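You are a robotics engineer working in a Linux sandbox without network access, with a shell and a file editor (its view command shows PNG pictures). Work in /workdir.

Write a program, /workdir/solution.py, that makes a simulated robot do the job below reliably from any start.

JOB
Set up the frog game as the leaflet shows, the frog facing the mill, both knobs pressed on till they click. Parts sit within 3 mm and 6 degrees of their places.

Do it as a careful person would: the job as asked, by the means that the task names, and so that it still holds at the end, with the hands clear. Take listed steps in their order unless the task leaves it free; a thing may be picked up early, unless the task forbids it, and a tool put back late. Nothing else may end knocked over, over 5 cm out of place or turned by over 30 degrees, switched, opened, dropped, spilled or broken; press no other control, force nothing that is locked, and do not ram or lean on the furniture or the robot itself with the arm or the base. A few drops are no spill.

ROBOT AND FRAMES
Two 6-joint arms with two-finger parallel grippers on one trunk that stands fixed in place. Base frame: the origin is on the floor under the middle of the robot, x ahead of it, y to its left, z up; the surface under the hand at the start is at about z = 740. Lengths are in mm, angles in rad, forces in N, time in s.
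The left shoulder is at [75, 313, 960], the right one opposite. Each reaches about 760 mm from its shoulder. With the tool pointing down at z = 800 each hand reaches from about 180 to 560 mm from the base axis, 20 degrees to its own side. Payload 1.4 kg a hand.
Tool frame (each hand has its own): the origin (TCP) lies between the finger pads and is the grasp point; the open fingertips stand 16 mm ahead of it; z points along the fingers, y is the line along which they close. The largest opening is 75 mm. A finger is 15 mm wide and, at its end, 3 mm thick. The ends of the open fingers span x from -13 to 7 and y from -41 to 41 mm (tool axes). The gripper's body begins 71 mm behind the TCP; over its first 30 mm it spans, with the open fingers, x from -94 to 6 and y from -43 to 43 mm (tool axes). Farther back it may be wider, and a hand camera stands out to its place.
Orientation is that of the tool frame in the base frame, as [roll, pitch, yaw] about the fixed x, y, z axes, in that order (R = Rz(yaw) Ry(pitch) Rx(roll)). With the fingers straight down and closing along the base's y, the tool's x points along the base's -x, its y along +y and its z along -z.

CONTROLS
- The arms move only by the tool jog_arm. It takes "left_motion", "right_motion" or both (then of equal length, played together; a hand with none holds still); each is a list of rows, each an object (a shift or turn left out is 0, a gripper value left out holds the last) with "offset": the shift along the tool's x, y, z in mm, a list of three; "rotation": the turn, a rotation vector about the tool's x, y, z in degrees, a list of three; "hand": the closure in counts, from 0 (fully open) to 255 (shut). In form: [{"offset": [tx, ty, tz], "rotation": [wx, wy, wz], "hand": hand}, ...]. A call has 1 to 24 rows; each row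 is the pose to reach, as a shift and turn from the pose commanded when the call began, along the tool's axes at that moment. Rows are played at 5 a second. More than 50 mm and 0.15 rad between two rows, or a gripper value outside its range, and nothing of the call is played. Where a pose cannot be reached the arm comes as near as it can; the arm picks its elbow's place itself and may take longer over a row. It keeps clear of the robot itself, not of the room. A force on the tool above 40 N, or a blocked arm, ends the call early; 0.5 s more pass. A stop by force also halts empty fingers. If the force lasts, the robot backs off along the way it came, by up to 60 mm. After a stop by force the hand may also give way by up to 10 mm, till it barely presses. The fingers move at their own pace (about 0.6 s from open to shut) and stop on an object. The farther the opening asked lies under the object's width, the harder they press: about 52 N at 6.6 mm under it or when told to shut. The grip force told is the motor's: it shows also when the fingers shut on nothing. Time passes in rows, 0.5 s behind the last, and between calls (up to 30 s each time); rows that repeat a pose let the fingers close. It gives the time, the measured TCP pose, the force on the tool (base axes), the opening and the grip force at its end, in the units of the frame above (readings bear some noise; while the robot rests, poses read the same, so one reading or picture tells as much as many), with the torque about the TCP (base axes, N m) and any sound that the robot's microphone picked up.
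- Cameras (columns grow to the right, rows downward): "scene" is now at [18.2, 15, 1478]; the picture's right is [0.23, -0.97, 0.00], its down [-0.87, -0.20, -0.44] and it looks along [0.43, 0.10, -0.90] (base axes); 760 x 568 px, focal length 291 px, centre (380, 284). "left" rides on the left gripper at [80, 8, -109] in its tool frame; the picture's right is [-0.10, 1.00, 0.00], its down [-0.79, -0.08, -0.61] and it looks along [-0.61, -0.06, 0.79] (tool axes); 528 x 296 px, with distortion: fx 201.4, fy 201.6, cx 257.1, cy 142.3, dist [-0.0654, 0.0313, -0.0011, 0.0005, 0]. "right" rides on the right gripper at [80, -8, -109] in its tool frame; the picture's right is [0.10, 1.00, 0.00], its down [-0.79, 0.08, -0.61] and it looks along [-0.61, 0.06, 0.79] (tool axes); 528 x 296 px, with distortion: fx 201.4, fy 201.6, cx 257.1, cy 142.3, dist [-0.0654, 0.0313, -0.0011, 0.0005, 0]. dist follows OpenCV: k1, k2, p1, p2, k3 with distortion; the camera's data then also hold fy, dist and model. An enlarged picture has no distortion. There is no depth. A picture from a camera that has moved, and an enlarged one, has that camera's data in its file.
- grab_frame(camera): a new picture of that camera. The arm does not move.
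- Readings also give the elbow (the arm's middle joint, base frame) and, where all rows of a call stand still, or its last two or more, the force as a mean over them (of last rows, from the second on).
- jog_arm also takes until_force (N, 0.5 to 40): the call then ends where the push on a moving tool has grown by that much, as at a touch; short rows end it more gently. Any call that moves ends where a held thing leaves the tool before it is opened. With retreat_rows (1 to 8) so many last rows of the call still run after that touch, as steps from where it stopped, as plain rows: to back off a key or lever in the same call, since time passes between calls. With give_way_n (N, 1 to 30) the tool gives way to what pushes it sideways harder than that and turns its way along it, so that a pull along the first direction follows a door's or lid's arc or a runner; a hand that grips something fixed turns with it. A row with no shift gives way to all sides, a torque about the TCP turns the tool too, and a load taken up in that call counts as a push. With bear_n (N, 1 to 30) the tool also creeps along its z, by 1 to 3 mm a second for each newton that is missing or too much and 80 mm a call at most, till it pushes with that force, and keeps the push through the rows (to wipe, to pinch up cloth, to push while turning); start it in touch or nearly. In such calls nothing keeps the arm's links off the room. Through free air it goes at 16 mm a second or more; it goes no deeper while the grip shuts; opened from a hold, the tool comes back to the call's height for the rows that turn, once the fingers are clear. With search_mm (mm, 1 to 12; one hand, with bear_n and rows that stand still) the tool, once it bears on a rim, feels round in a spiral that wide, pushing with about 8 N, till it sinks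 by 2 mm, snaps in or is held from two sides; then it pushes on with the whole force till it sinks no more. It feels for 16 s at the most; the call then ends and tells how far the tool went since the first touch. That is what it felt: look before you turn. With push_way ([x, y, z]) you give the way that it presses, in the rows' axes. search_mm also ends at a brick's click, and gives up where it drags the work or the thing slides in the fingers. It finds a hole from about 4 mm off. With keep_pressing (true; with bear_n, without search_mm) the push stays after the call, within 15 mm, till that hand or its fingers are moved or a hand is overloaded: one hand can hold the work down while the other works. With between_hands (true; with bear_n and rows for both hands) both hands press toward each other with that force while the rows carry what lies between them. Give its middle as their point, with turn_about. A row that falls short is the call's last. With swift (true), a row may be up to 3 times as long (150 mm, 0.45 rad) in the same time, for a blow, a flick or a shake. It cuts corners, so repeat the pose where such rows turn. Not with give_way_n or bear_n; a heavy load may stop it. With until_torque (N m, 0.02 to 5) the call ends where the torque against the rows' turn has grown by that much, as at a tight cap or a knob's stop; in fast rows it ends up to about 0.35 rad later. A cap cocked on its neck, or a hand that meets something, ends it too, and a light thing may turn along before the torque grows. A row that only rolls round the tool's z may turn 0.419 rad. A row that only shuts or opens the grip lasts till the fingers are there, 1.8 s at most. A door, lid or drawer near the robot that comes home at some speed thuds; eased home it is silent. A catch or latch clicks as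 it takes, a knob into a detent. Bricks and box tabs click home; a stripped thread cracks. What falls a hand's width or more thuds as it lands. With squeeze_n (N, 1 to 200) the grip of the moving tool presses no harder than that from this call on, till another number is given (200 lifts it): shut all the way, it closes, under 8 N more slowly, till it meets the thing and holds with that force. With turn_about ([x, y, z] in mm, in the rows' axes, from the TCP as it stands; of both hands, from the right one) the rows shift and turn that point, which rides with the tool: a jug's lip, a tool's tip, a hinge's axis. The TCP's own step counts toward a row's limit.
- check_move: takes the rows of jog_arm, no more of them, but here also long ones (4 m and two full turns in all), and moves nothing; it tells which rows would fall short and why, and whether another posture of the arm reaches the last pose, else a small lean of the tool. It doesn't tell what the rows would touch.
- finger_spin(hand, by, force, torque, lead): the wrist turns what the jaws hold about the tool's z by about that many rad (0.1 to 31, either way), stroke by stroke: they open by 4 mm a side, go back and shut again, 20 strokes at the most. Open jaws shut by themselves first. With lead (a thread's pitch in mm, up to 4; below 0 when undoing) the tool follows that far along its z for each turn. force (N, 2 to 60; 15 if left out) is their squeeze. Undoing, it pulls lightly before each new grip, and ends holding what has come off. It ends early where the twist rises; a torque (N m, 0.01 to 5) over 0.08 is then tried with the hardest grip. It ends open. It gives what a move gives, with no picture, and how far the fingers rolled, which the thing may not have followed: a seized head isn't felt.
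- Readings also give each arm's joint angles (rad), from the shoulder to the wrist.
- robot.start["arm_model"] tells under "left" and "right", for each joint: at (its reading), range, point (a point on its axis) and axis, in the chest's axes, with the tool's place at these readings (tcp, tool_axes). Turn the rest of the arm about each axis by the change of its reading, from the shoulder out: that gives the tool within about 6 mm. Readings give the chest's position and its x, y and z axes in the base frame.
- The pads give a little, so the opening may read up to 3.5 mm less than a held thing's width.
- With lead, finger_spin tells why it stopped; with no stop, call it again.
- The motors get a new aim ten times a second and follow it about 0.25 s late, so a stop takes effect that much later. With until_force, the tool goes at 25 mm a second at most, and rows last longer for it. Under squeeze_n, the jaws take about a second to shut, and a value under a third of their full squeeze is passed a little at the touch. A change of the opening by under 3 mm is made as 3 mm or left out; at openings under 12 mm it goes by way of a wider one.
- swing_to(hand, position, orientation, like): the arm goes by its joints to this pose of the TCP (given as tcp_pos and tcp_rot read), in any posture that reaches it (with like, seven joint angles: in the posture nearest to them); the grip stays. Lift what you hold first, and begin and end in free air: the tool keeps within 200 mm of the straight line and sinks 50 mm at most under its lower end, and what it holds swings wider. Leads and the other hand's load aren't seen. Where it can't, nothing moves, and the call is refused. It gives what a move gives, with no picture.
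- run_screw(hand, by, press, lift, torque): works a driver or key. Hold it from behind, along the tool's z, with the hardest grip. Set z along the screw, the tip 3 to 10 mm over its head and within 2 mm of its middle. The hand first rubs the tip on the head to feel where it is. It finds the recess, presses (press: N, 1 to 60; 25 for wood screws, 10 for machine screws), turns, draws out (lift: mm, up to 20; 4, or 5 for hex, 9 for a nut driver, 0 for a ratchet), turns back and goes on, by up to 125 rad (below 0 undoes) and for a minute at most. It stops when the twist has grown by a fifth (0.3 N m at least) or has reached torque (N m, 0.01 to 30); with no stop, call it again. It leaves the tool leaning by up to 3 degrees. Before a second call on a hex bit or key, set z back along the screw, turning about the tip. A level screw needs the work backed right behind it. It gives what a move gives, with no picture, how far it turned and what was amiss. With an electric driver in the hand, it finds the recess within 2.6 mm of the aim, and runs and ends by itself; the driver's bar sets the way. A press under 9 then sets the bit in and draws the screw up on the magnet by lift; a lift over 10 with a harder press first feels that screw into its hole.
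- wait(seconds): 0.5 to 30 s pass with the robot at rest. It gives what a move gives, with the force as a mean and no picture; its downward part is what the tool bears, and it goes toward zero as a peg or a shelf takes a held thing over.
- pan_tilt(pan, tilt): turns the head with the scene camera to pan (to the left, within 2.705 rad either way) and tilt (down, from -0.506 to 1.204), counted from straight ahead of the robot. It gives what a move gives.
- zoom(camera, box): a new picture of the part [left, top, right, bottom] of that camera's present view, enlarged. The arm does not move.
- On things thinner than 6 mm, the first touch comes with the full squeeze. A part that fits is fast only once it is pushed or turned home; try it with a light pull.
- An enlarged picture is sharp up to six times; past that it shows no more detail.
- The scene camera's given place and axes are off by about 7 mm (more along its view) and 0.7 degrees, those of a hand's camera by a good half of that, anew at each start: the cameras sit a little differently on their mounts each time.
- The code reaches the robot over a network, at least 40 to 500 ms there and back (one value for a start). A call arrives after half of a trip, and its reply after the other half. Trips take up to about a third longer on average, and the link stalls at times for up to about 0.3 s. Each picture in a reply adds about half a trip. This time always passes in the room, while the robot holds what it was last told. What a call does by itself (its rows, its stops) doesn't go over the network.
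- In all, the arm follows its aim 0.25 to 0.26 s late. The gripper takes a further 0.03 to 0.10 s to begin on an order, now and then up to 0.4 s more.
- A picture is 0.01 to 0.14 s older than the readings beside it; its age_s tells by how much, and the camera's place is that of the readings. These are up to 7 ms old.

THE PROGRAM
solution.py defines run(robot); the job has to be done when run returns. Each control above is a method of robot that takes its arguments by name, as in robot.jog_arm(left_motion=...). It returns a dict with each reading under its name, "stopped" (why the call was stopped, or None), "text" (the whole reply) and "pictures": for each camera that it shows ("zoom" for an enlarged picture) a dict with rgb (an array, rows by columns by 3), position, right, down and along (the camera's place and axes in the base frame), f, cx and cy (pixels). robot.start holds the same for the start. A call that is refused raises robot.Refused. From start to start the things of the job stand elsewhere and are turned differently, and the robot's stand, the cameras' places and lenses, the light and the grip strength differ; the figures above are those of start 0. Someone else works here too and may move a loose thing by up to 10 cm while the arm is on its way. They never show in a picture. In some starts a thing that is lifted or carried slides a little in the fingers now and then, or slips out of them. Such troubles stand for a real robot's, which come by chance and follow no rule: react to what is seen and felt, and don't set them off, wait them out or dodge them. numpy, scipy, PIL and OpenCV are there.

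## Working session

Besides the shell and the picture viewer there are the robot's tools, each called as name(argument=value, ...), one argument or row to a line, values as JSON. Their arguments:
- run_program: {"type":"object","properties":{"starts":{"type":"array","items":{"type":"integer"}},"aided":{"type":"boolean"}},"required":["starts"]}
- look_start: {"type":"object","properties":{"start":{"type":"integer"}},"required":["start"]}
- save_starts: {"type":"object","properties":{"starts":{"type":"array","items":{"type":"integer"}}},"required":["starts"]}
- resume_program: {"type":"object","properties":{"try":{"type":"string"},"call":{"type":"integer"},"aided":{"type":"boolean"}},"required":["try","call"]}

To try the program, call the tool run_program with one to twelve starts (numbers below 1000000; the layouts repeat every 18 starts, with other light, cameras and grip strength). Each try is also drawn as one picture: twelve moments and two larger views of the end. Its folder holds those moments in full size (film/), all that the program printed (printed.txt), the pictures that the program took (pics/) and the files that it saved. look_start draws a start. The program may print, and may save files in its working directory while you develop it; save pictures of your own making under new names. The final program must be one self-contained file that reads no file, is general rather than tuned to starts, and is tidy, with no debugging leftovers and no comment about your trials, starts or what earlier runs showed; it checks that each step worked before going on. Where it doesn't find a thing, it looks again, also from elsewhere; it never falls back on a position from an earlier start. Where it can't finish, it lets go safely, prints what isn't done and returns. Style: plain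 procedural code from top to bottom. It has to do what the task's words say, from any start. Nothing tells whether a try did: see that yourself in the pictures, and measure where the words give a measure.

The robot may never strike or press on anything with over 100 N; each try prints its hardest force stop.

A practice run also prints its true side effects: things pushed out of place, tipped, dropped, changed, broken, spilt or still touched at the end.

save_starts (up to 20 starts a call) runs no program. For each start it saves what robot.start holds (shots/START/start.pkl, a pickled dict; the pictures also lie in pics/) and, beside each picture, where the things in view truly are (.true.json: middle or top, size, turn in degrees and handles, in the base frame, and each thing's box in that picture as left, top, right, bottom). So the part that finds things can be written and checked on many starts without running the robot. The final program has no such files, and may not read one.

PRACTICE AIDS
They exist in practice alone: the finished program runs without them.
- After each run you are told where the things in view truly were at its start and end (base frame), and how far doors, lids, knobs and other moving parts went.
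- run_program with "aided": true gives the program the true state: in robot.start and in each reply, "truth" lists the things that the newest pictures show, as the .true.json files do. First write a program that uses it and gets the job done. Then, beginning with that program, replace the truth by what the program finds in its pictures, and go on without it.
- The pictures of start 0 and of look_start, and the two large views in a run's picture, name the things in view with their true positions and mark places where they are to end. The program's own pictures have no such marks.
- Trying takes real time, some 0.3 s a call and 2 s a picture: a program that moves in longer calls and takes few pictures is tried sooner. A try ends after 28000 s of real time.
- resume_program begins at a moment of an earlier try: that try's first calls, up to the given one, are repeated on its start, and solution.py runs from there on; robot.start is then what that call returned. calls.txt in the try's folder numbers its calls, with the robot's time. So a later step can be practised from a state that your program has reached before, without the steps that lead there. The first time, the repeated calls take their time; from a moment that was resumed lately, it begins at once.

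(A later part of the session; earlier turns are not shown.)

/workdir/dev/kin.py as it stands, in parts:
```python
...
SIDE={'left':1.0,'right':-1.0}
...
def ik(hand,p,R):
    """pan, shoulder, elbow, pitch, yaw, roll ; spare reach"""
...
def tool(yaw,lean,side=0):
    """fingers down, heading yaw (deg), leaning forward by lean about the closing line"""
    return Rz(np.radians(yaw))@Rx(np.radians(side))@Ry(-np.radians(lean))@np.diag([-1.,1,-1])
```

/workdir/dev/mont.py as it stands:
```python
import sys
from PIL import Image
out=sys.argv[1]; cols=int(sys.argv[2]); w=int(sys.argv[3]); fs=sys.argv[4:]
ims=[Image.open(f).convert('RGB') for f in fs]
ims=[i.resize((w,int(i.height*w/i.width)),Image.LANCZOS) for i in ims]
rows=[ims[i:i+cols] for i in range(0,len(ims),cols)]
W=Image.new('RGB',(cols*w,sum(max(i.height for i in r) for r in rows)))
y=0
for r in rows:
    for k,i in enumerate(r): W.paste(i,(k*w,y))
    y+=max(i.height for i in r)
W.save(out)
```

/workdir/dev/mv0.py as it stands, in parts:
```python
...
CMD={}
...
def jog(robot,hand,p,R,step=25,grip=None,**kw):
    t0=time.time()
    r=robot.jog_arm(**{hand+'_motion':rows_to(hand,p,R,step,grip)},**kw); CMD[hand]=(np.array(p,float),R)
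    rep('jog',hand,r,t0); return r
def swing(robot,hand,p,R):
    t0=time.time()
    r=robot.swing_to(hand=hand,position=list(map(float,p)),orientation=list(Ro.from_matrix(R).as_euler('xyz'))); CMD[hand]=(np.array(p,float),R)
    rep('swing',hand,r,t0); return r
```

View /workdir/dev/m.png

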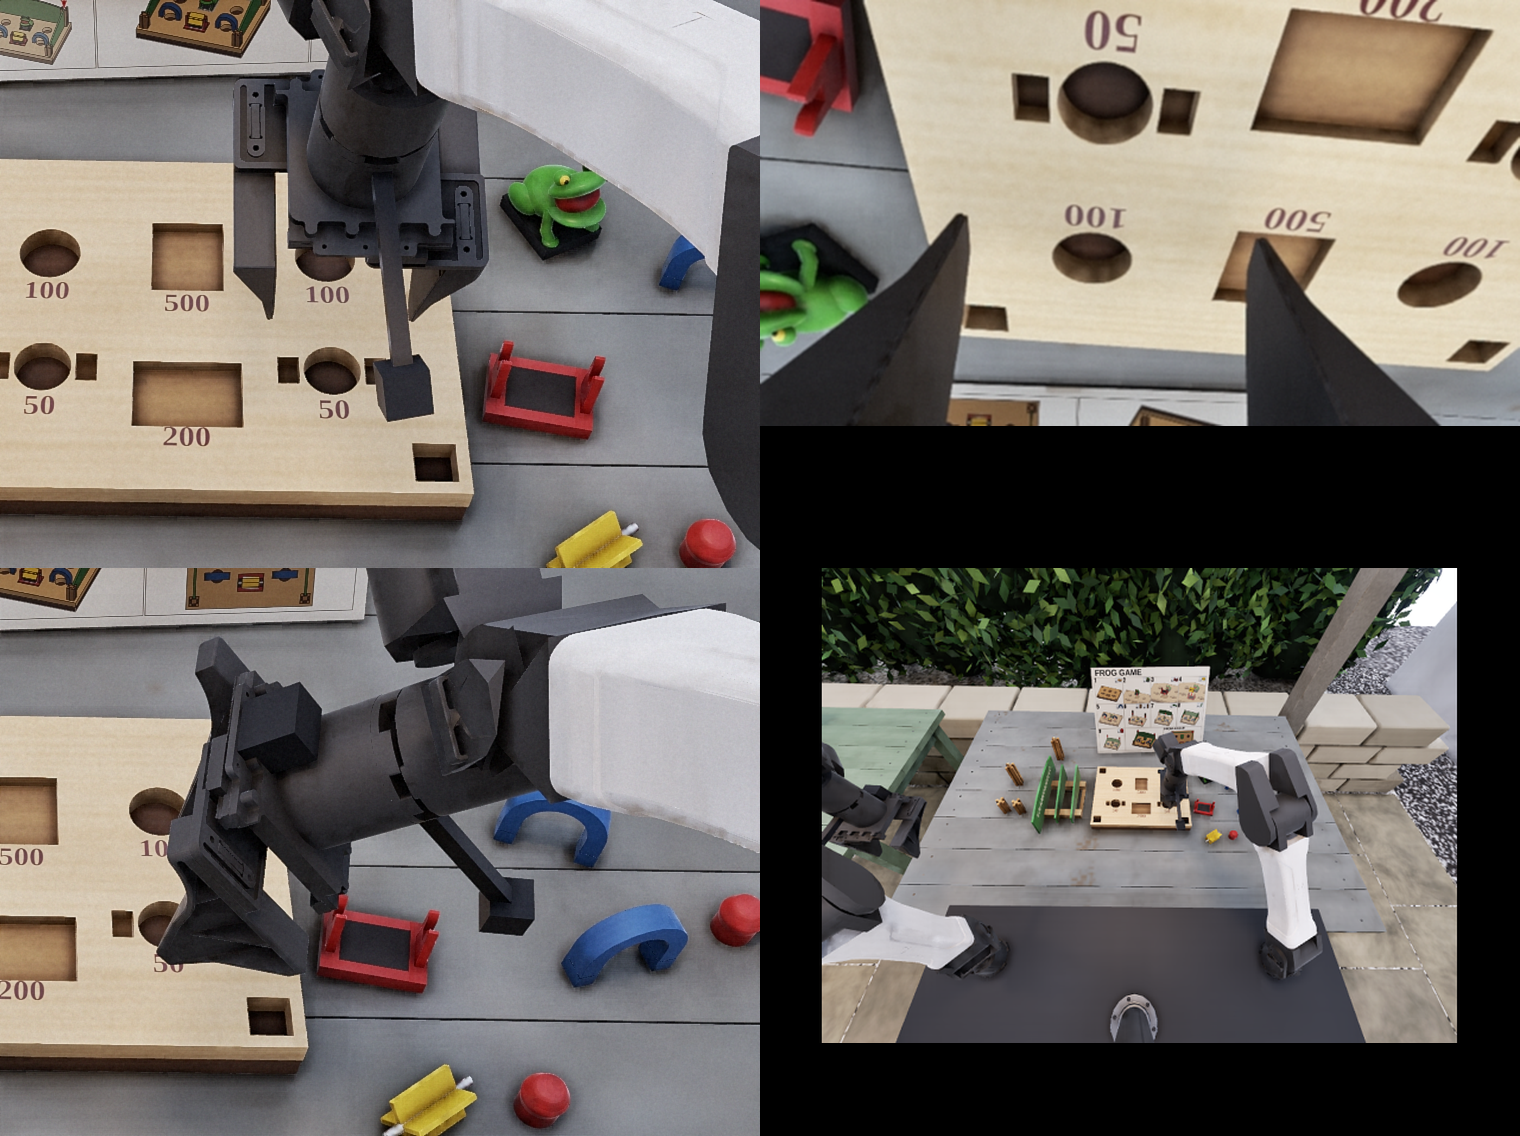

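```bash
cd /workdir; cat > dev/b0.py <<'EOF'
import cv2, numpy as np, json
from scipy.optimize import least_squares
im=cv2.imread('/workdir/runs/003_start1/pics/006_zoom.png'); j=json.load(open('/workdir/runs/003_start1/pics/006_zoom.json'))
g=im.astype(np.float32).sum(2)
from scipy.ndimage import map_coordinates
def edge(a,b,w=4):
    a=np.array(a,float);b=np.array(b,float);t=(b-a)/np.linalg.norm(b-a);n=np.array([-t[1],t[0]]);P=[]
    for s in np.linspace(.1,.9,60):
        c=a+(b-a)*s; k=np.arange(-w,w+.01,.25); v=map_coordinates(g,[c[1]+k*n[1],c[0]+k*n[0]],order=1); d=np.abs(np.gradient(v)); d=np.maximum(d-d.max()*.5,0)
        P.append(c+n*(d@k)/d.sum())
    vx,vy,x,y=cv2.fitLine(np.array(P,np.float32),cv2.DIST_HUBER,0,.01,.01).ravel()
    return np.array([-vy,vx,vy*x-vx*y])
C=[(85,64),(674,74),(719,463),(37,453)]
L=[edge(C[i],C[(i+1)%4]) for i in range(4)]
C=[np.cross(L[i-1],L[i]) for i in range(4)];C=np.array([c[:2]/c[2] for c in C]);print(C)
W=np.array([(122,162),(122,-162),(-122,-162),(-122,162)],float)
S=5
D=np.array([((170-w[1])*S,(130-w[0])*S) for w in W])
H=cv2.getPerspectiveTransform(C.astype(np.float32),D.astype(np.float32))
out=cv2.warpPerspective(im,H,(340*S,260*S),flags=cv2.INTER_CUBIC)
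cv2.imwrite('/workdir/dev/m.png',out)
gg=out.astype(np.float32)[...,1]
m=(gg<cv2.medianBlur(out[...,1],255).astype(np.float32)*0.86).astype(np.uint8)
m=cv2.morphologyEx(m,cv2.MORPH_CLOSE,np.ones((5,5)))
n,lab,st,ce=cv2.connectedComponentsWithStats(m)
for s in st[1:]:
    if s[4]>2500: print('x',130-(s[1]-.5)/S,130-(s[1]+s[3]-.5)/S,'y',170-(s[0]-.5)/S,170-(s[0]+s[2]-.5)/S, 'size',s[3]/S,s[2]/S)
K=np.array([[j['f'],0,j['cx']-.5],[0,j['f'],j['cy']-.5],[0,0,1]])
ok,rv,tv=cv2.solvePnP(np.c_[W+[550,-15],np.full(4,774.)],C,K,None,flags=cv2.SOLVEPNP_IPPE)
R=cv2.Rodrigues(rv)[0];print(-R.T@tv.ravel(),R,j)
print(cv2.projectPoints(np.c_[W+[550,-15],np.full(4,774.)],rv,tv,K,None)[0].reshape(-1,2)-C)
EOF
python3 dev/b0.py
```

```text
[[ 84.43933   63.362194]
 [672.48456   73.51968 ]
 [719.42847  462.6566  ]
 [ 35.23748  452.8536  ]]
x 126.9 121.7 y 161.1 -161.5 size 5.2 322.6
x 114.5 89.3 y 154.7 129.3 size 25.2 25.4
x 114.5 89.1 y -129.3 -154.5 size 25.4 25.2
x 107.7 -129.89999999999998 y 170.1 158.9 size 237.6 11.2
x 106.5 -129.89999999999998 y -158.10000000000002 -169.89999999999998 size 236.4 11.8
x 70.9 17.299999999999997 y 22.69999999999999 -22.900000000000006 size 53.6 45.6
x 64.3 25.700000000000003 y 105.3 66.9 size 38.6 38.4
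x 64.1 25.900000000000006 y -66.69999999999999 -105.10000000000002 size 38.2 38.4
x -22.69999999999999 -57.099999999999994 y 103.3 68.9 size 34.4 34.4
x -22.69999999999999 -57.30000000000001 y -68.9 -103.10000000000002 size 34.6 34.2
x -30.099999999999994 -49.900000000000006 y 66.9 53.099999999999994 size 19.8 13.8
x -30.099999999999994 -49.900000000000006 y -105.30000000000001 -118.69999999999999 size 19.8 13.4
x -30.5 -49.900000000000006 y 118.9 105.3 size 19.4 13.6
x -30.30000000000001 -49.69999999999999 y -53.30000000000001 -66.69999999999999 size 19.4 13.4
x -35.099999999999994 -93.9 y 32.69999999999999 -32.69999999999999 size 58.8 65.4
x -89.30000000000001 -114.5 y 154.3 129.3 size 25.2 25.0
x -89.30000000000001 -114.5 y -129.3 -154.3 size 25.2 25.0
x -121.9 -129.89999999999998 y -67.69999999999999 -113.69999999999999 size 8.0 46.0
[ 24.24741779 -27.1512195   53.5241734 ] [[ 0.88453832 -0.01997594 -0.46603961]
 [ 0.23076707  0.88699913  0.39997387]
 [ 0.40538688 -0.46133881  0.78919451]] {'position': [29.0, -0.1, 1487.0], 'right': [-0.0003, -1.0, 0.0], 'down': [-0.8338, 0.0002, -0.5521], 'along': [0.5521, -0.0002, -0.8338], 'f': 1726.8, 'cx': 365.9, 'cy': 326.2, 'age_s': 0.049}
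[[ 818.4568615  1624.11175261]
 [ 153.58827387  836.66073122]
 [-301.5443308   398.33795354]
 [ 377.53689015 1292.09262069]]
```

```bash
cd /workdir; cat dev/kin.py dev/mv0.py > solution.py; cat >> solution.py <<'EOF'
def boxof(pic,P,half):
    d=np.array(P)-pic['position']; z=d@pic['along']
    u=pic['cx']+pic['f']*(d@pic['right'])/z; v=pic['cy']+pic['f']*(d@pic['down'])/z
    return [int(u-half),int(v-half*.75),int(u+half),int(v+half*.75)]
def run(robot):
    h='right'; sc=robot.start['pictures']['scene']
    r=swing(robot,h,(480,-100,900),tool(0,15))
    r=jog(robot,h,(492,-15,800),tool(0,20),grip=255)
    robot.zoom(camera='right',box=[132,40,396,188])
    r=jog(robot,h,(492,-15,783),tool(0,20),step=5)
    robot.zoom(camera='right',box=[132,40,396,188])
    robot.zoom(camera='scene',box=boxof(sc,(500,-15,800),80))
    for x in range(486,430,-6):
        r=jog(robot,h,(x,-15,783),tool(0,20),step=3)
        if r['stopped'] or abs(r['right_wrist_force'][0])>30: break
    robot.zoom(camera='scene',box=boxof(sc,(500,-15,800),80))
    robot.zoom(camera='right',box=[132,40,396,188])
    r=jog(robot,h,(x+20,-15,783),tool(0,20),step=3)
    r=jog(robot,h,(x+20,-15,883),tool(0,20))
EOF
```

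```text
(no output)
```

run_program(
  starts=[1],
)

```text
start 1: the program ran to its end; ended at 19 s after 20 calls; force stops 0; side effects: none; picture: runs/005_start1/film.png
truly, at the start (base frame, mm): tall post middle [740.0, 301.0, 794.0], turned -92.0 degrees; short post middle [493.0, 390.0, 769.0], turned -63.0 degrees; tall post middle [612.0, 429.0, 794.0], turned -84.0 degrees; short post middle [496.0, 443.0, 769.0], turned -58.0 degrees; back panel middle [540.0, 310.0, 792.0], turned 0.0 degrees; side panel middle [540.0, 260.0, 784.0], turned 0.0 degrees; side panel middle [540.0, 210.0, 784.0], turned 0.0 degrees; cast frog middle [649.0, -259.0, 773.0], turned -64.0 degrees; mill frame middle [512.0, -231.0, 763.0], turned -101.0 degrees; paddle wheel middle [401.0, -246.0, 753.0], turned -55.0 degrees; bridge middle [599.0, -355.0, 767.0], turned -110.0 degrees; bridge middle [506.0, -380.0, 767.0], turned -76.0 degrees; post knob middle [409.0, -313.0, 754.0], turned -106.0 degrees; post knob middle [535.0, -460.0, 754.0], turned -73.0 degrees
truly, at the end (base frame, mm): tall post middle [740.0, 301.0, 794.0], turned -92.0 degrees; short post middle [493.0, 390.0, 769.0], turned -63.0 degrees; tall post middle [612.0, 429.0, 794.0], turned -84.0 degrees; short post middle [496.0, 443.0, 769.0], turned -58.0 degrees; back panel middle [540.0, 310.0, 792.0], turned 0.0 degrees; side panel middle [540.0, 260.0, 784.0], turned 0.0 degrees; side panel middle [540.0, 210.0, 784.0], turned 0.0 degrees; cast frog middle [649.0, -259.0, 773.0], turned -64.0 degrees; mill frame middle [512.0, -231.0, 763.0], turned -101.0 degrees; paddle wheel middle [401.0, -246.0, 753.0], turned -55.0 degrees; bridge middle [599.0, -355.0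, 767.0], turned -110.0 degrees; game board middle [549.0, -15.0, 757.0], turned -90.0 degrees; leaflet middle [878.0, -46.0, 873.0], turned -86.0 degrees
swing t 1.4 real 1.1 p [ 480.1 -100.   901.2] err [0.1 0.  1.2] [-0.  -0.2  0.1] F [-1.1, -1.1, -0.6] w 74.9 stop None []
jog t 3.2 real 1.3 p [491.  -14.6 799.2] err [-1.   0.4 -0.8] [0.1 0.6 0.4] F [-2.9, -2.4, 0.7] w 0.0 stop None []
jog t 4.8 real 1.1 p [491.3 -15.2 785.3] err [-0.7 -0.2  2.3] [0.3 0.4 0.2] F [0.1, 0.8, 0.9] w 0.0 stop None []
jog t 6.1 real 1.0 p [487.4 -15.1 782.6] err [ 1.4 -0.1 -0.4] [0.2 0.2 0.3] F [2.7, 0.9, -0.2] w 0.0 stop None []
jog t 7.2 real 1.1 p [481.1 -15.2 782.5] err [ 1.1 -0.2 -0.5] [0.1 0.3 0.2] F [2.0, 2.6, -0.5] w 0.0 stop None []
jog t 8.2 real 1.1 p [475.2 -15.6 782.4] err [ 1.2 -0.6 -0.6] [0.1 0.3 0.2] F [2.6, 1.7, 0.0] w 0.0 stop None []
jog t 9.2 real 1.0 p [473.2 -15.3 782.7] err [ 5.2 -0.3 -0.3] [ 0.2 -0.6  0. ] F [3.4, 1.2, 0.9] w 0.0 stop None []
jog t 10.2 real 1.1 p [472.4 -14.6 783.6] err [10.4  0.4  0.6] [ 0.3 -1.8 -0.1] F [4.7, 1.3, -1.7] w 0.0 stop None []
jog t 11.2 real 1.5 p [471.1 -14.1 784.3] err [15.1  0.9  1.3] [ 0.2 -3.  -0.4] F [6.2, 2.0, -2.2] w 0.0 stop None []
jog t 12.2 real 1.0 p [469.4 -14.2 785. ] err [19.4  0.8  2. ] [ 0.3 -4.1 -0.8] F [7.3, 0.6, -1.9] w 0.0 stop None []
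jog t 13.2 real 1.1 p [467.5 -13.4 786.9] err [23.5  1.6  3.9] [ 0.2 -5.3 -0.9] F [8.3, 1.5, -2.3] w 0.0 stop None []
jog t 14.2 real 1.0 p [465.3 -12.5 788.6] err [27.3  2.5  5.6] [ 0.2 -6.3 -1.2] F [9.5, 0.9, -1.4] w 0.0 stop None []
jog t 15.2 real 1.0 p [451.1 -10.  789.9] err [19.1  5.   6.9] [ 0.8 -4.4 -0.6] F [4.6, 0.6, 4.6] w 0.0 stop None []
jog t 17.6 real 2.1 p [451.5 -13.1 789. ] err [-0.5  1.9  6. ] [ 0.2 -0.4  0. ] F [-6.4, -2.4, 10.1] w 0.0 stop None []
jog t 19.0 real 1.2 p [451.  -13.6 881. ] err [-1.   1.4 -2. ] [-0.1  0.1  0.1] F [-1.0, -1.6, -0.9] w 0.0 stop None []
```

```bash
cd /workdir; d=$(ls -d runs/* | tail -1); cut -c1-220 $d/printed.txt | grep -v '^left_\|^chest\|^head'; python3 dev/mont.py dev/m.png 2 640 $d/pics/*zoom.png
```

```text
swing t 1.4 real 1.1 p [ 480.1 -100.   901.2] err [0.1 0.  1.2] [-0.  -0.2  0.1] F [-1.1, -1.1, -0.6] w 74.9 stop None []
jog t 3.2 real 1.3 p [491.  -14.6 799.2] err [-1.   0.4 -0.8] [0.1 0.6 0.4] F [-2.9, -2.4, 0.7] w 0.0 stop None []
jog t 4.8 real 1.1 p [491.3 -15.2 785.3] err [-0.7 -0.2  2.3] [0.3 0.4 0.2] F [0.1, 0.8, 0.9] w 0.0 stop None []
jog t 6.1 real 1.0 p [487.4 -15.1 782.6] err [ 1.4 -0.1 -0.4] [0.2 0.2 0.3] F [2.7, 0.9, -0.2] w 0.0 stop None []
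jog t 7.2 real 1.1 p [481.1 -15.2 782.5] err [ 1.1 -0.2 -0.5] [0.1 0.3 0.2] F [2.0, 2.6, -0.5] w 0.0 stop None []
jog t 8.2 real 1.1 p [475.2 -15.6 782.4] err [ 1.2 -0.6 -0.6] [0.1 0.3 0.2] F [2.6, 1.7, 0.0] w 0.0 stop None []
jog t 9.2 real 1.0 p [473.2 -15.3 782.7] err [ 5.2 -0.3 -0.3] [ 0.2 -0.6  0. ] F [3.4, 1.2, 0.9] w 0.0 stop None []
jog t 10.2 real 1.1 p [472.4 -14.6 783.6] err [10.4  0.4  0.6] [ 0.3 -1.8 -0.1] F [4.7, 1.3, -1.7] w 0.0 stop None []
jog t 11.2 real 1.5 p [471.1 -14.1 784.3] err [15.1  0.9  1.3] [ 0.2 -3.  -0.4] F [6.2, 2.0, -2.2] w 0.0 stop None []
jog t 12.2 real 1.0 p [469.4 -14.2 785. ] err [19.4  0.8  2. ] [ 0.3 -4.1 -0.8] F [7.3, 0.6, -1.9] w 0.0 stop None []
jog t 13.2 real 1.1 p [467.5 -13.4 786.9] err [23.5  1.6  3.9] [ 0.2 -5.3 -0.9] F [8.3, 1.5, -2.3] w 0.0 stop None []
jog t 14.2 real 1.0 p [465.3 -12.5 788.6] err [27.3  2.5  5.6] [ 0.2 -6.3 -1.2] F [9.5, 0.9, -1.4] w 0.0 stop None []
jog t 15.2 real 1.0 p [451.1 -10.  789.9] err [19.1  5.   6.9] [ 0.8 -4.4 -0.6] F [4.6, 0.6, 4.6] w 0.0 stop None []
jog t 17.6 real 2.1 p [451.5 -13.1 789. ] err [-0.5  1.9  6. ] [ 0.2 -0.4  0. ] F [-6.4, -2.4, 10.1] w 0.0 stop None []
jog t 19.0 real 1.2 p [451.  -13.6 881. ] err [-1.   1.4 -2. ] [-0.1  0.1  0.1] F [-1.0, -1.6, -0.9] w 0.0 stop None []
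```

```bash
cd /workdir
cat dev/kin.py dev/mv0.py > solution.py; cat >> solution.py <<'EOF'
import pickle
def boxof(pic,P,half,asp=.75):
    d=np.array(P)-pic['position']; z=d@pic['along']
    u=pic['cx']+pic['f']*(d@pic['right'])/z; v=pic['cy']+pic['f']*(d@pic['down'])/z
    return [int(u-half),int(v-half*asp),int(u+half),int(v+half*asp)]
def run(robot):
    rng=np.random.default_rng(3); D=[]
    sc=robot.start['pictures']['scene']
    S=[robot.zoom(camera='scene',box=boxof(sc,(550,-15,774),75))]
    for h in ('right','left'):
        s=SIDE[h]; first=True; n=0
        while n<26:
            p=np.array([rng.uniform(300,620),rng.uniform(-120,260)*s,rng.uniform(895,940)]); yaw=rng.uniform(-100,100); lean=rng.uniform(-25,55); R=tool(yaw,lean)
            q,sp,mg=ik(h,p,R)
            if sp<10 or mg<0.1: continue
            cam=p+R@[80,0,-109]; al=R@[-.61,0,.79]; d=np.array([550,-15,774])-cam
            if d@al/np.linalg.norm(d)<0.85 or cam[2]<900: continue
            try:
                if first: r=swing(robot,h,p,R); first=False
                else:
                    q0=ik(h,*CMD[h])[0]
                    if np.abs(q-q0).max()>1.3: continue
                    r=jog(robot,h,p,R)
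            except robot.Refused as e:
                print(e); continue
            n+=1
            z=robot.grab_frame(camera=h) if n%2 else robot.zoom(camera=h,box=[0,0,528,296])
            D.append((h,r,z,CMD[h]))
        swing(robot,h,np.array([260,450*s,980]),tool(0,0))
    pickle.dump((robot.start,S,D),open('data.pkl','wb'))
EOF
```

```text
(no output)
```

run_program(
  starts=[1,2,3],
)

```text
start 1: the program ran to its end; ended at 120 s after 107 calls; force stops 0; side effects: none; picture: runs/006_start1/film.png
truly, at the start (base frame, mm): tall post middle [740.0, 301.0, 794.0], turned -92.0 degrees; short post middle [493.0, 390.0, 769.0], turned -63.0 degrees; tall post middle [612.0, 429.0, 794.0], turned -84.0 degrees; short post middle [496.0, 443.0, 769.0], turned -58.0 degrees; back panel middle [540.0, 310.0, 792.0], turned 0.0 degrees; side panel middle [540.0, 260.0, 784.0], turned 0.0 degrees; side panel middle [540.0, 210.0, 784.0], turned 0.0 degrees; cast frog middle [649.0, -259.0, 773.0], turned -64.0 degrees; mill frame middle [512.0, -231.0, 763.0], turned -101.0 degrees; paddle wheel middle [401.0, -246.0, 753.0], turned -55.0 degrees; bridge middle [599.0, -355.0, 767.0], turned -110.0 degrees; bridge middle [506.0, -380.0, 767.0], turned -76.0 degrees; post knob middle [409.0, -313.0, 754.0], turned -106.0 degrees; post knob middle [535.0, -460.0, 754.0], turned -73.0 degrees
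truly, at the end (base frame, mm): tall post middle [740.0, 301.0, 794.0], turned -92.0 degrees; short post middle [493.0, 390.0, 769.0], turned -63.0 degrees; tall post middle [612.0, 429.0, 794.0], turned -84.0 degrees; short post middle [496.0, 443.0, 769.0], turned -58.0 degrees; back panel middle [540.0, 310.0, 792.0], turned 0.0 degrees; side panel middle [540.0, 260.0, 784.0], turned 0.0 degrees; side panel middle [540.0, 210.0, 784.0], turned 0.0 degrees; cast frog middle [649.0, -259.0, 773.0], turned -64.0 degrees; mill frame middle [512.0, -231.0, 763.0], turned -101.0 degrees; paddle wheel middle [401.0, -246.0, 753.0], turned -55.0 degrees; bridge middle [599.0, -355.0, 767.0], turned -110.0 degrees; bridge middle [506.0, -380.0, 767.0], turned -76.0 degrees; post knob middle [409.0, -313.0, 754.0], turned -106.0 degrees; post knob middle [535.0, -460.0, 754.0], turned -73.0 degrees
1.6 p [488.5 116.8 933.5] err [-1.5  0.8 -0.4] [0.3 0.1 0.4] F [-3.5, 1.0, -0.7] w 74.9 stop None []
jog t 74.4 real 2.2 p [444.4 226.5 939. ] err [ 1.9 -0.3  1.3] [-0.3 -0.3 -0.3] F [-3.8, 0.5, -1.2] w 74.9 stop None []
jog t 77.6 real 2.3 p [313.4 -25.2 912.7] err [ 0.3 -1.1  1.6] [-0.2  0.1 -0.4] F [-2.7, 2.5, -0.7] w 74.9 stop None []
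jog t 79.5 real 1.6 p [362.  -48.4 899.9] err [-0.5 -1.   2.1] [-0.6 -0.1 -0.1] F [-0.2, -0.2, 0.5] w 74.9 stop None []
jog t 81.3 real 1.4 p [436.9  51.7 910.1] err [ 0.5 -0.2  1.4] [-0.1 -0.4  0.2] F [-0.9, 0.8, 0.1] w 74.9 stop None []
jog t 83.6 real 1.7 p [396.5 -44.3 923.5] err [-1.3 -0.3 -0.2] [-0.1  0.4  0. ] F [0.9, -2.3, 0.2] w 74.9 stop None []
jog t 86.0 real 1.8 p [347.2  37.6 927.6] err [ 0.9  0.5 -0.4] [-0.1 -0.3  0.3] F [-3.2, 2.0, -0.2] w 74.9 stop None []
jog t 87.9 real 1.5 p [372.9 -51.1 918.8] err [-1.5  1.7  1. ] [ 0.3 -0.1 -0.1] F [-2.2, 2.1, -1.3] w 74.9 stop None []
jog t 90.4 real 2.1 p [302.2  42.5 907.5] err [-0.2 -0.1 -0.6] [0.  0.2 0.5] F [0.3, -0.2, -1.3] w 74.9 stop None []
jog t 92.6 real 1.8 p [327.6 -61.7 937.9] err [-2.1  0.3 -0.4] [-0.3  0.3 -0.3] F [-1.7, 2.8, -0.7] w 74.9 stop None []
jog t 96.6 real 3.8 p [486.5  32.3 926.9] err [0.5 1.4 0.6] [ 0.2 -0.2  0. ] F [-3.6, 0.7, -0.4] w 74.9 stop None []
jog t 99.9 real 3.1 p [ 307.6 -120.   932. ] err [-0.7 -0.5  0.1] [-0.7  0.1  0.3] F [-1.2, 3.7, -1.6] w 74.9 stop None []
jog t 102.3 real 2.3 p [345.2  66.5 932.9] err [-0.5 -0.2  0.1] [ 0.3 -0.1  0.2] F [0.3, -1.7, -0.9] w 74.9 stop None []
jog t 104.5 real 2.1 p [404.4 140.6 903.5] err [ 0.7 -0.2  0.6] [ 0.2 -0.3  0.3] F [-2.6, 1.3, -1.3] w 74.9 stop None []
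jog t 105.7 real 1.6 p [395.3 167.1 904.5] err [-0.8 -1.4 -0.3] [-0.1  0.2 -0.2] F [2.4, -0.9, 0.1] w 74.9 stop None []
jog t 109.0 real 4.5 p [419.5  91.1 897.8] err [-0.4  1.2  1.2] [ 0.3 -0.1  0.3] F [1.4, -0.5, 0.1] w 74.9 stop None []
jog t 111.4 real 1.8 p [399.9 -84.7 899.5] err [-0.8  0.3 -0.1] [-0.5 -0.3 -0.4] F [-2.5, 3.3, -0.8] w 74.9 stop None []
jog t 113.0 real 1.1 p [396.   -4.8 913.4] err [-2.   0.  -0.6] [ 0.2  0.5 -0.3] F [1.7, -2.0, 0.7] w 74.9 stop None []
jog t 116.0 real 2.2 p [359.1 250.8 896.2] err [-1.4  0.2 -0.8] [ 0.2 -0.3  0.5] F [0.5, -0.5, -0.4] w 74.9 stop None []
jog t 118.3 real 1.8 p [351.2  52.9 903.7] err [0.2 1.  0.9] [-0.2 -0.1  0.3] F [-2.6, 2.4, -1.1] w 74.9 stop None []
swing t 120.2 real 1.4 p [262.2 450.6 979.2] err [ 2.2  0.6 -0.8] [ 0.5 -0.2  0.2] F [2.0, 1.2, -0.2] w 74.9 stop None []

start 2: the program ran to its end; ended at 115 s after 107 calls; force stops 0; side effects: none; picture: runs/006_start2/film.png
truly, at the start (base frame, mm): short post middle [436.0, 345.0, 769.0], turned -125.0 degrees; tall post middle [625.0, 345.0, 794.0], turned -61.0 degrees; short post middle [350.0, 361.0, 769.0], turned -65.0 degrees; back panel middle [540.0, 310.0, 792.0], turned 0.0 degrees; side panel middle [540.0, 260.0, 784.0], turned 0.0 degrees; side panel middle [540.0, 210.0, 784.0], turned 0.0 degrees; cast frog middle [635.0, -230.0, 773.0], turned -109.0 degrees; mill frame middle [541.0, -276.0, 763.0], turned -83.0 degrees; paddle wheel middle [333.0, -255.0, 753.0], turned -66.0 degrees; bridge middle [620.0, -313.0, 767.0], turned -88.0 degrees; bridge middle [533.0, -422.0, 767.0], turned -120.0 degrees; post knob middle [459.0, -219.0, 754.0], turned -103.0 degrees; post knob middle [426.0, -451.0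, 754.0], turned -72.0 degrees; game board middle [550.0, -15.0, 757.0], turned -90.0 degrees
truly, at the end (base frame, mm): tall post middle [622.0, 449.0, 794.0], turned -83.0 degrees; short post middle [436.0, 345.0, 769.0], turned -125.0 degrees; tall post middle [625.0, 345.0, 794.0], turned -61.0 degrees; short post middle [350.0, 361.0, 769.0], turned -65.0 degrees; back panel middle [540.0, 310.0, 792.0], turned 0.0 degrees; side panel middle [540.0, 260.0, 784.0], turned 0.0 degrees; side panel middle [540.0, 210.0, 784.0], turned 0.0 degrees; cast frog middle [635.0, -230.0, 773.0], turned -109.0 degrees; mill frame middle [541.0, -276.0, 763.0], turned -83.0 degrees; paddle wheel middle [333.0, -255.0, 753.0], turned -66.0 degrees; bridge middle [620.0, -313.0, 767.0], turned -88.0 degrees; bridge middle [533.0, -422.0, 767.0], turned -120.0 degrees; post knob middle [459.0, -219.0, 754.0], turned -103.0 degrees; post knob middle [426.0, -451.0, 754.0], turned -72.0 degrees

jog t 68.0 real 1.8 p [489.8 117.4 935.5] err [-0.2  1.4  1.6] [0.3 0.  0.1] F [3.1, -0.3, 1.1] w 75.0 stop None []
jog t 70.8 real 2.4 p [442.4 225.5 938. ] err [-0.1 -1.3  0.3] [-0.3  0.  -0.5] F [1.9, -0.2, 1.1] w 75.0 stop None []
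jog t 73.9 real 2.4 p [311.8 -24.8 912. ] err [-1.3 -0.7  0.9] [-0.2 -0.1 -0.2] F [-0.8, 2.6, -0.1] w 75.0 stop None []
jog t 75.8 real 1.5 p [361.4 -46.9 897.8] err [-1.1  0.5  0. ] [-0.1  0.4 -0.1] F [-0.5, 4.7, -0.7] w 75.0 stop None []
jog t 77.6 real 1.4 p [437.   53.3 908.8] err [0.6 1.4 0.1] [ 0.1 -0.4  0.4] F [2.7, -1.8, 0.9] w 75.0 stop None []
jog t 79.7 real 1.7 p [396.5 -44.8 922.2] err [-1.3 -0.8 -1.5] [-0.1  0.5 -0.1] F [1.3, -2.5, 0.8] w 75.0 stop None []
jog t 82.0 real 1.9 p [347.6  37.8 929.2] err [1.3 0.7 1.2] [-0.1 -0.3  0.3] F [-1.3, 1.1, 0.1] w 75.0 stop None []
jog t 83.9 real 1.5 p [375.1 -50.7 917.9] err [0.7 2.1 0.1] [ 0.1 -0.3 -0.4] F [-2.6, 2.7, -0.6] w 75.0 stop None []
jog t 86.1 real 2.0 p [301.5  42.2 906.6] err [-0.9 -0.4 -1.5] [-0.1  0.2  0.6] F [1.4, -2.0, -0.1] w 75.0 stop None []
jog t 88.2 real 1.8 p [328.9 -62.  937.6] err [-0.8  0.  -0.7] [-0.   0.4 -0.4] F [-0.2, 3.1, -0.3] w 75.0 stop None []
jog t 91.9 real 3.3 p [486.   32.8 926.3] err [-0.   1.9  0. ] [ 0.4 -0.3 -0.2] F [-3.3, 1.4, -0.7] w 75.0 stop None []
jog t 95.3 real 2.8 p [ 307.8 -119.7  931.2] err [-0.5 -0.2 -0.7] [-0.4  0.2  0.2] F [-2.1, 4.9, -1.8] w 75.0 stop None []
jog t 97.6 real 1.9 p [345.7  68.1 932.2] err [-0.   1.4 -0.6] [0.1 0.2 0.4] F [1.1, -2.0, 0.6] w 75.0 stop None []
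jog t 99.8 real 2.2 p [403.9 141.7 903.7] err [0.2 0.9 0.8] [ 0.1 -0.2  0.4] F [-3.4, 1.1, -0.1] w 75.0 stop None []
jog t 101.0 real 0.9 p [395.6 168.1 904.5] err [-0.5 -0.4 -0.3] [-0.1  0.2 -0.6] F [2.0, -0.8, 0.4] w 75.0 stop None []
jog t 104.2 real 2.8 p [418.9  90.7 897.3] err [-1.   0.8  0.7] [0.3 0.1 0.6] F [-3.2, 0.1, -0.4] w 75.0 stop None []
jog t 106.5 real 1.9 p [399.1 -85.1 900.1] err [-1.6 -0.1  0.5] [-0.3 -0.1 -0.4] F [-3.7, 3.3, -1.3] w 75.0 stop None []
jog t 108.0 real 1.3 p [395.7  -6.  914.2] err [-2.3 -1.2  0.2] [ 0.3  0.4 -0.5] F [1.4, -1.9, 0.0] w 75.0 stop None []
jog t 110.9 real 2.4 p [360.7 251.4 898. ] err [0.2 0.8 1. ] [ 0.3 -0.3  0.2] F [-1.4, -0.9, -0.4] w 75.0 stop None []
jog t 113.2 real 1.8 p [348.9  50.4 901.6] err [-2.1 -1.5 -1.2] [-0.4 -0.2  0.3] F [-2.3, 2.2, -0.6] w 75.0 stop None []
swing t 115.2 real 1.5 p [261.6 450.8 979.6] err [ 1.6  0.8 -0.4] [ 0.2 -0.3 -0.3] F [1.5, 1.2, 0.3] w 75.0 stop None []

start 3: the program ran to its end; ended at 113 s after 107 calls; force stops 0; side effects: none; picture: runs/006_start3/film.png
truly, at the start (base frame, mm): tall post middle [766.0, 260.0, 794.0], turned -87.0 degrees; short post middle [494.0, 357.0, 769.0], turned -112.0 degrees; tall post middle [565.0, 352.0, 794.0], turned -70.0 degrees; short post middle [306.0, 268.0, 769.0], turned -114.0 degrees; back panel middle [540.0, 310.0, 792.0], turned 0.0 degrees; side panel middle [540.0, 260.0, 784.0], turned 0.0 degrees; side panel middle [540.0, 210.0, 784.0], turned 0.0 degrees; cast frog middle [636.0, -280.0, 773.0], turned -99.0 degrees; mill frame middle [503.0, -255.0, 763.0], turned -129.0 degrees; paddle wheel middle [326.0, -151.0, 753.0], turned -58.0 degrees; bridge middle [613.0, -382.0, 767.0],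 turned -116.0 degrees; bridge middle [516.0, -346.0, 767.0], turned -117.0 degrees; post knob middle [398.0, -359.0, 754.0], turned -114.0 degrees; post knob middle [310.0, -398.0, 754.0], turned -98.0 degrees
truly, at the end (base frame, mm): tall post middle [766.0, 260.0, 794.0], turned -87.0 degrees; short post middle [494.0, 357.0, 769.0], turned -112.0 degrees; tall post middle [565.0, 352.0, 794.0], turned -70.0 degrees; short post middle [306.0, 268.0, 769.0], turned -114.0 degrees; back panel middle [540.0, 310.0, 792.0], turned 0.0 degrees; side panel middle [540.0, 260.0, 784.0], turned 0.0 degrees; side panel middle [540.0, 210.0, 784.0], turned 0.0 degrees; cast frog middle [636.0, -280.0, 773.0], turned -99.0 degrees; mill frame middle [503.0, -255.0, 763.0], turned -129.0 degrees; paddle wheel middle [326.0, -151.0, 753.0], turned -58.0 degrees; bridge middle [613.0, -382.0, 767.0], turned -116.0 degrees; bridge middle [516.0, -346.0, 767.0], turned -117.0 degrees; post knob middle [398.0, -359.0, 754.0], turned -114.0 degrees; post knob middle [310.0, -398.0, 754.0], turned -98.0 degrees
]
jog t 67.0 real 1.6 p [487.9 116.6 933.3] err [-2.1  0.6 -0.6] [0.3 0.2 0.3] F [-3.9, 0.2, 0.2] w 75.1 stop None []
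jog t 69.6 real 2.2 p [440.7 225.9 938.5] err [-1.8 -0.9  0.8] [-0.1 -0.2 -0.3] F [-1.8, 0.9, -1.0] w 75.1 stop None []
jog t 72.7 real 2.4 p [312.1 -23.8 911.2] err [-1.   0.3  0.1] [-0.4  0.1 -0.7] F [-1.3, 3.5, -0.3] w 75.1 stop None []
jog t 74.5 real 1.6 p [361.9 -47.3 897.7] err [-0.6  0.1 -0.1] [-0.2  0.3 -0.4] F [-1.5, 3.7, -0.3] w 75.1 stop None []
jog t 76.1 real 1.3 p [436.4  53.  909.8] err [0.  1.1 1.1] [-0.4 -0.6  0.4] F [-2.1, 0.5, -1.0] w 75.1 stop None []
jog t 78.2 real 1.6 p [397.1 -44.2 921.5] err [-0.7 -0.2 -2.2] [-0.2  0.6  0.1] F [1.9, -2.7, 0.0] w 75.1 stop None []
jog t 80.4 real 1.9 p [346.9  37.7 928.4] err [0.6 0.6 0.4] [ 0.  -0.3  0.1] F [-2.5, 1.1, 0.2] w 75.1 stop None []
jog t 82.2 real 1.5 p [375.1 -50.6 918.3] err [0.7 2.2 0.5] [ 0.1  0.  -0.2] F [0.4, -0.7, 0.8] w 75.1 stop None []
jog t 84.5 real 1.9 p [301.5  41.4 907.8] err [-0.9 -1.2 -0.3] [0.  0.5 0.3] F [1.9, -2.4, -1.2] w 75.1 stop None []
jog t 86.5 real 1.6 p [328.3 -62.7 937.5] err [-1.4 -0.7 -0.8] [-0.   0.3 -0.5] F [-0.8, 2.9, -0.9] w 75.1 stop None []
jog t 90.1 real 3.0 p [486.6  31.4 926.3] err [0.6 0.5 0. ] [ 0.2 -0.5 -0.4] F [-3.5, 0.5, -0.7] w 75.1 stop None []
jog t 93.6 real 2.8 p [ 305.4 -118.9  932.9] err [-2.9  0.6  1. ] [-0.4  0.1  0.4] F [-1.0, 4.8, -1.2] w 75.1 stop None []
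jog t 95.8 real 2.0 p [344.9  67.3 932.1] err [-0.8  0.6 -0.7] [0.4 0.  0.4] F [1.9, -2.2, 0.6] w 75.1 stop None []
jog t 97.9 real 2.2 p [403.  140.8 902.8] err [-0.7  0.  -0.1] [ 0.2 -0.5  0.4] F [-4.0, 1.9, -0.7] w 75.1 stop None []
jog t 98.9 real 1.3 p [395.6 168.3 903.1] err [-0.5 -0.2 -1.7] [-0.2  0.3 -0.2] F [3.2, -1.7, -0.3] w 75.1 stop None []
jog t 102.1 real 4.7 p [420.   90.  897.3] err [0.1 0.1 0.7] [ 0.2 -0.   0.4] F [-2.9, 1.2, 0.9] w 75.1 stop None []
jog t 104.3 real 3.0 p [399.5 -84.2 901.9] err [-1.2  0.8  2.3] [-0.4 -0.1 -0.3] F [-3.1, 4.0, 0.3] w 75.1 stop None []
jog t 105.8 real 1.5 p [396.   -5.6 912.5] err [-2.  -0.8 -1.5] [ 0.1  0.5 -0.4] F [1.1, -2.8, -1.0] w 75.1 stop None []
jog t 108.6 real 2.8 p [361.9 249.8 896.6] err [ 1.4 -0.8 -0.4] [ 0.1 -0.4  0.2] F [-2.6, 0.6, -0.9] w 75.1 stop None []
jog t 111.2 real 1.9 p [350.1  51.3 902. ] err [-0.9 -0.6 -0.8] [-0.4 -0.   0.2] F [-2.2, 1.7, -0.5] w 75.1 stop None []
swing t 112.8 real 1.3 p [260.9 451.1 979.9] err [ 0.9  1.1 -0.1] [ 0.1 -0.  -0.5] F [2.0, 1.5, 0.0] w 75.1 stop None []
```

```bash
cd /workdir; ls runs runs/006*; ls
```

```text
runs:
002_start1
003_start1
004_start1
005_start1
006_start1
006_start2
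006_start3

runs/006_start1:
calls.txt
data.pkl
film
film.png
pics
printed.txt
solution.py

runs/006_start2:
calls.txt
data.pkl
film
film.png
pics
printed.txt
solution.py

runs/006_start3:
calls.txt
data.pkl
film
film.png
pics
printed.txt
solution.py
dev
pics
runs
shots
solution.py
start0
```

```bash
mkdir -p /workdir/src; cd /workdir; cat > src/a_geo.py <<'EOF'
import cv2
import numpy as np
from scipy.spatial import ConvexHull

# ---------------------------------------------------------------- poses (4 x 4, mm)

UP = np.array([0.0, 0.0, 1.0])


def pose(position=(0, 0, 0), rotation=None):
    result = np.eye(4)
    result[:3, 3] = position
    if rotation is not None:
        result[:3, :3] = rotation
    return result


def turn(vector):
    return cv2.Rodrigues(np.array(vector, float))[0]


def turn_vector(rotation):
    return Rotation.from_matrix(rotation[:3, :3]).as_rotvec()


def rot_x(angle):
    return turn((angle, 0, 0))


def rot_y(angle):
    return turn((0, angle, 0))


def rot_z(angle):
    return turn((0, 0, angle))


def inverse(frame):
    return pose(-frame[:3, :3].T @ frame[:3, 3], frame[:3, :3].T)


def apply(frame, points):
    return np.asarray(points, float) @ frame[:3, :3].T + frame[:3, 3]


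def motion(twist, pivot):
    """The rigid motion that turns by twist[3:] about the pivot and shifts by twist[:3]."""
    rotation = turn(twist[3:])
    return pose(pivot + np.asarray(twist[:3]) - rotation @ pivot, rotation)


def shifted(frame, shift):
    return pose(shift) @ frame


def unit(vector):
    return vector / (np.linalg.norm(vector, axis=-1, keepdims=True) + 1e-12)


def heading(frame):
    return np.arctan2(frame[1, 0], frame[0, 0])


def wrapped(angle, period=2 * np.pi):
    return (angle + period / 2) % period - period / 2


# ---------------------------------------------------------------- solids: unions of convex pieces

def box(xs, ys, zs):
    return np.array([(x, y, z) for x in xs for y in ys for z in zs], float)


def prism(outline, axis, ends):
    """A convex outline drawn out along the axis (0, 1 or 2)."""
    return np.vstack([np.insert(np.array(outline, float), axis, end, axis=1) for end in ends])


def lathe(profile, axis=2, sides=24):
    """A convex body of revolution from (radius, height) pairs."""
    angles = (np.arange(sides) + 0.5) * 2 * np.pi / sides
    ring = np.c_[np.cos(angles), np.sin(angles)]
    return np.vstack([prism(ring * radius, axis, [height]) for radius, height in profile])


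def face_planes(hull):
    _, first = np.unique(np.round(hull.equations * [50, 50, 50, 5]) + 0.0, axis=0, return_index=True)
    return hull.equations[first]


def depth_in(shape, points):
    """How far each point lies inside the solid; below zero, about how far outside."""
    planes = shape["planes"]
    outside = np.maximum.reduceat(points @ planes[:, :3].T + planes[:, 3], shape["starts"], axis=1)
    return -outside.min(axis=1)


def solid(pieces, spacing=2.0):
    """Planes for hiding and touching, edge samples for fitting, and skin samples for colour and clearance."""
    hulls = [ConvexHull(piece) for piece in pieces]
    planes = [face_planes(hull) for hull in hulls]
    corners = np.vstack([hull.points[hull.vertices] for hull in hulls])
    shape = {"planes": np.vstack(planes), "starts": np.cumsum([0] + [len(p) for p in planes[:-1]]),
             "corners": corners, "middle": (corners.min(0) + corners.max(0)) / 2}
    shape["radius"] = np.linalg.norm(corners - shape["middle"], axis=1).max()
    edges, skin = [], []
    dice = np.random.default_rng(0)
    for hull in hulls:
        for i, (triangle, neighbours) in enumerate(zip(hull.simplices, hull.neighbors)):
            normal, ends = hull.equations[i, :3], hull.points[triangle]
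            area = np.linalg.norm(np.cross(ends[1] - ends[0], ends[2] - ends[0])) / 2
            for weights in dice.dirichlet([1, 1, 1], int(area / (2.5 * spacing) ** 2 + dice.random())):
                skin.append(np.r_[weights @ ends, normal])
            for k, j in enumerate(neighbours):
                other = hull.equations[j, :3]
                if j > i and normal @ other < 0.9995:
                    a, b = np.delete(ends, k, axis=0)
                    count = max(1, int(round(np.linalg.norm(b - a) / spacing)))
                    edges += [np.r_[a + (b - a) * (n + 0.5) / count, unit(b - a), normal, other] for n in range(count)]
    edges, skin = np.array(edges), np.array(skin)
    point, one, two = edges[:, :3], edges[:, 6:9], edges[:, 9:]
    facing = np.sum(one * two, axis=1, keepdims=True)
    seam = np.zeros(len(edges), bool)
    for a, b in ((one, two), (two, one)):
        seam |= depth_in(shape, point + 0.2 * a + 0.1 * unit(facing * a - b)) > 0
    shape["edges"] = edges[~seam]
    shape["skin"] = skin[depth_in(shape, skin[:, :3] + 0.2 * skin[:, 3:]) < 0]
    return shape


def hidden(points, eye, bodies, shrink=0.12):
    """Which points the bodies, a list of (shape, pose), hide from the eye."""
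    result = np.zeros(len(points), bool)
    rays = points - eye
    lengths = np.sum(rays * rays, axis=1)
    for shape, frame in bodies:
        middle = apply(frame, shape["middle"]) - eye
        nearest = np.clip(rays @ middle / lengths, 0, 1)[:, None] * rays
        near = np.flatnonzero(~result & (np.linalg.norm(nearest - middle, axis=1) < shape["radius"] + 3))
        if len(near):
            planes = shape["planes"]
            room = -(planes[:, :3] @ apply(inverse(frame), eye) + planes[:, 3] + shrink)
            rate = rays[near] @ frame[:3, :3] @ planes[:, :3].T
            rate[np.abs(rate) < 1e-9] = 1e-9
            crossing = room / rate
            enter = np.maximum.reduceat(np.where(rate < 0, crossing, 0), shape["starts"], axis=1)
            leave = np.minimum.reduceat(np.where(rate > 0, crossing, 1), shape["starts"], axis=1)
            result[near] = (np.maximum(enter, 0) < np.minimum(leave, 1)).any(axis=1)
    return result

EOF
sed -i 's/^from scipy.spatial import ConvexHull/from scipy.spatial import ConvexHull\nfrom scipy.spatial.transform import Rotation/' src/a_geo.py
cat > dev/v0.py <<'EOF'
import pickle,cv2,numpy as np
st,S,D=pickle.load(open('/workdir/runs/006_start1/data.pkl','rb'))
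for i in (0,1):
    z=D[i][2]; print(z.keys(), z['text']); p=list(z['pictures'].values())[0]; print({k:v for k,v in p.items() if k!='rgb'})
ims=[list(D[i][2]['pictures'].values())[0]['rgb'] for i in (0,1,2,3,30,31)]
cv2.imwrite('/workdir/dev/m.png',np.vstack([np.hstack(ims[i:i+2]) for i in (0,2,4)])[...,::-1])
EOF
python3 dev/v0.py
```

```text
dict_keys(['stopped', 'text', 'taken', 'pictures']) taken
{'position': array([ 305.4, -122. ,  961. ]), 'right': array([-0.3789,  0.9242, -0.0484]), 'down': array([0.2761, 0.1627, 0.9473]), 'along': array([ 0.8833,  0.3455, -0.3168]), 'f': 201.4, 'cx': 257.1, 'cy': 142.3, 'fy': 201.6, 'dist': array([-0.0654,  0.0313, -0.0011,  0.0005,  0.    ]), 'model': 'radial', 'age_s': 0.023}
dict_keys(['stopped', 'text', '0.97 times; it has an f, cx and cy of its own', 'pictures']) 0.97 times; it has an f, cx and cy of its own
{'position': array([ 227.7, -200.7,  939.3]), 'right': array([-0.2934,  0.9533, -0.0715]), 'down': array([0.0466, 0.0889, 0.995 ]), 'along': array([ 0.9549,  0.2886, -0.0704]), 'f': 196.2, 'cx': 258.5, 'cy': 141.7, 'age_s': 0.031}
```

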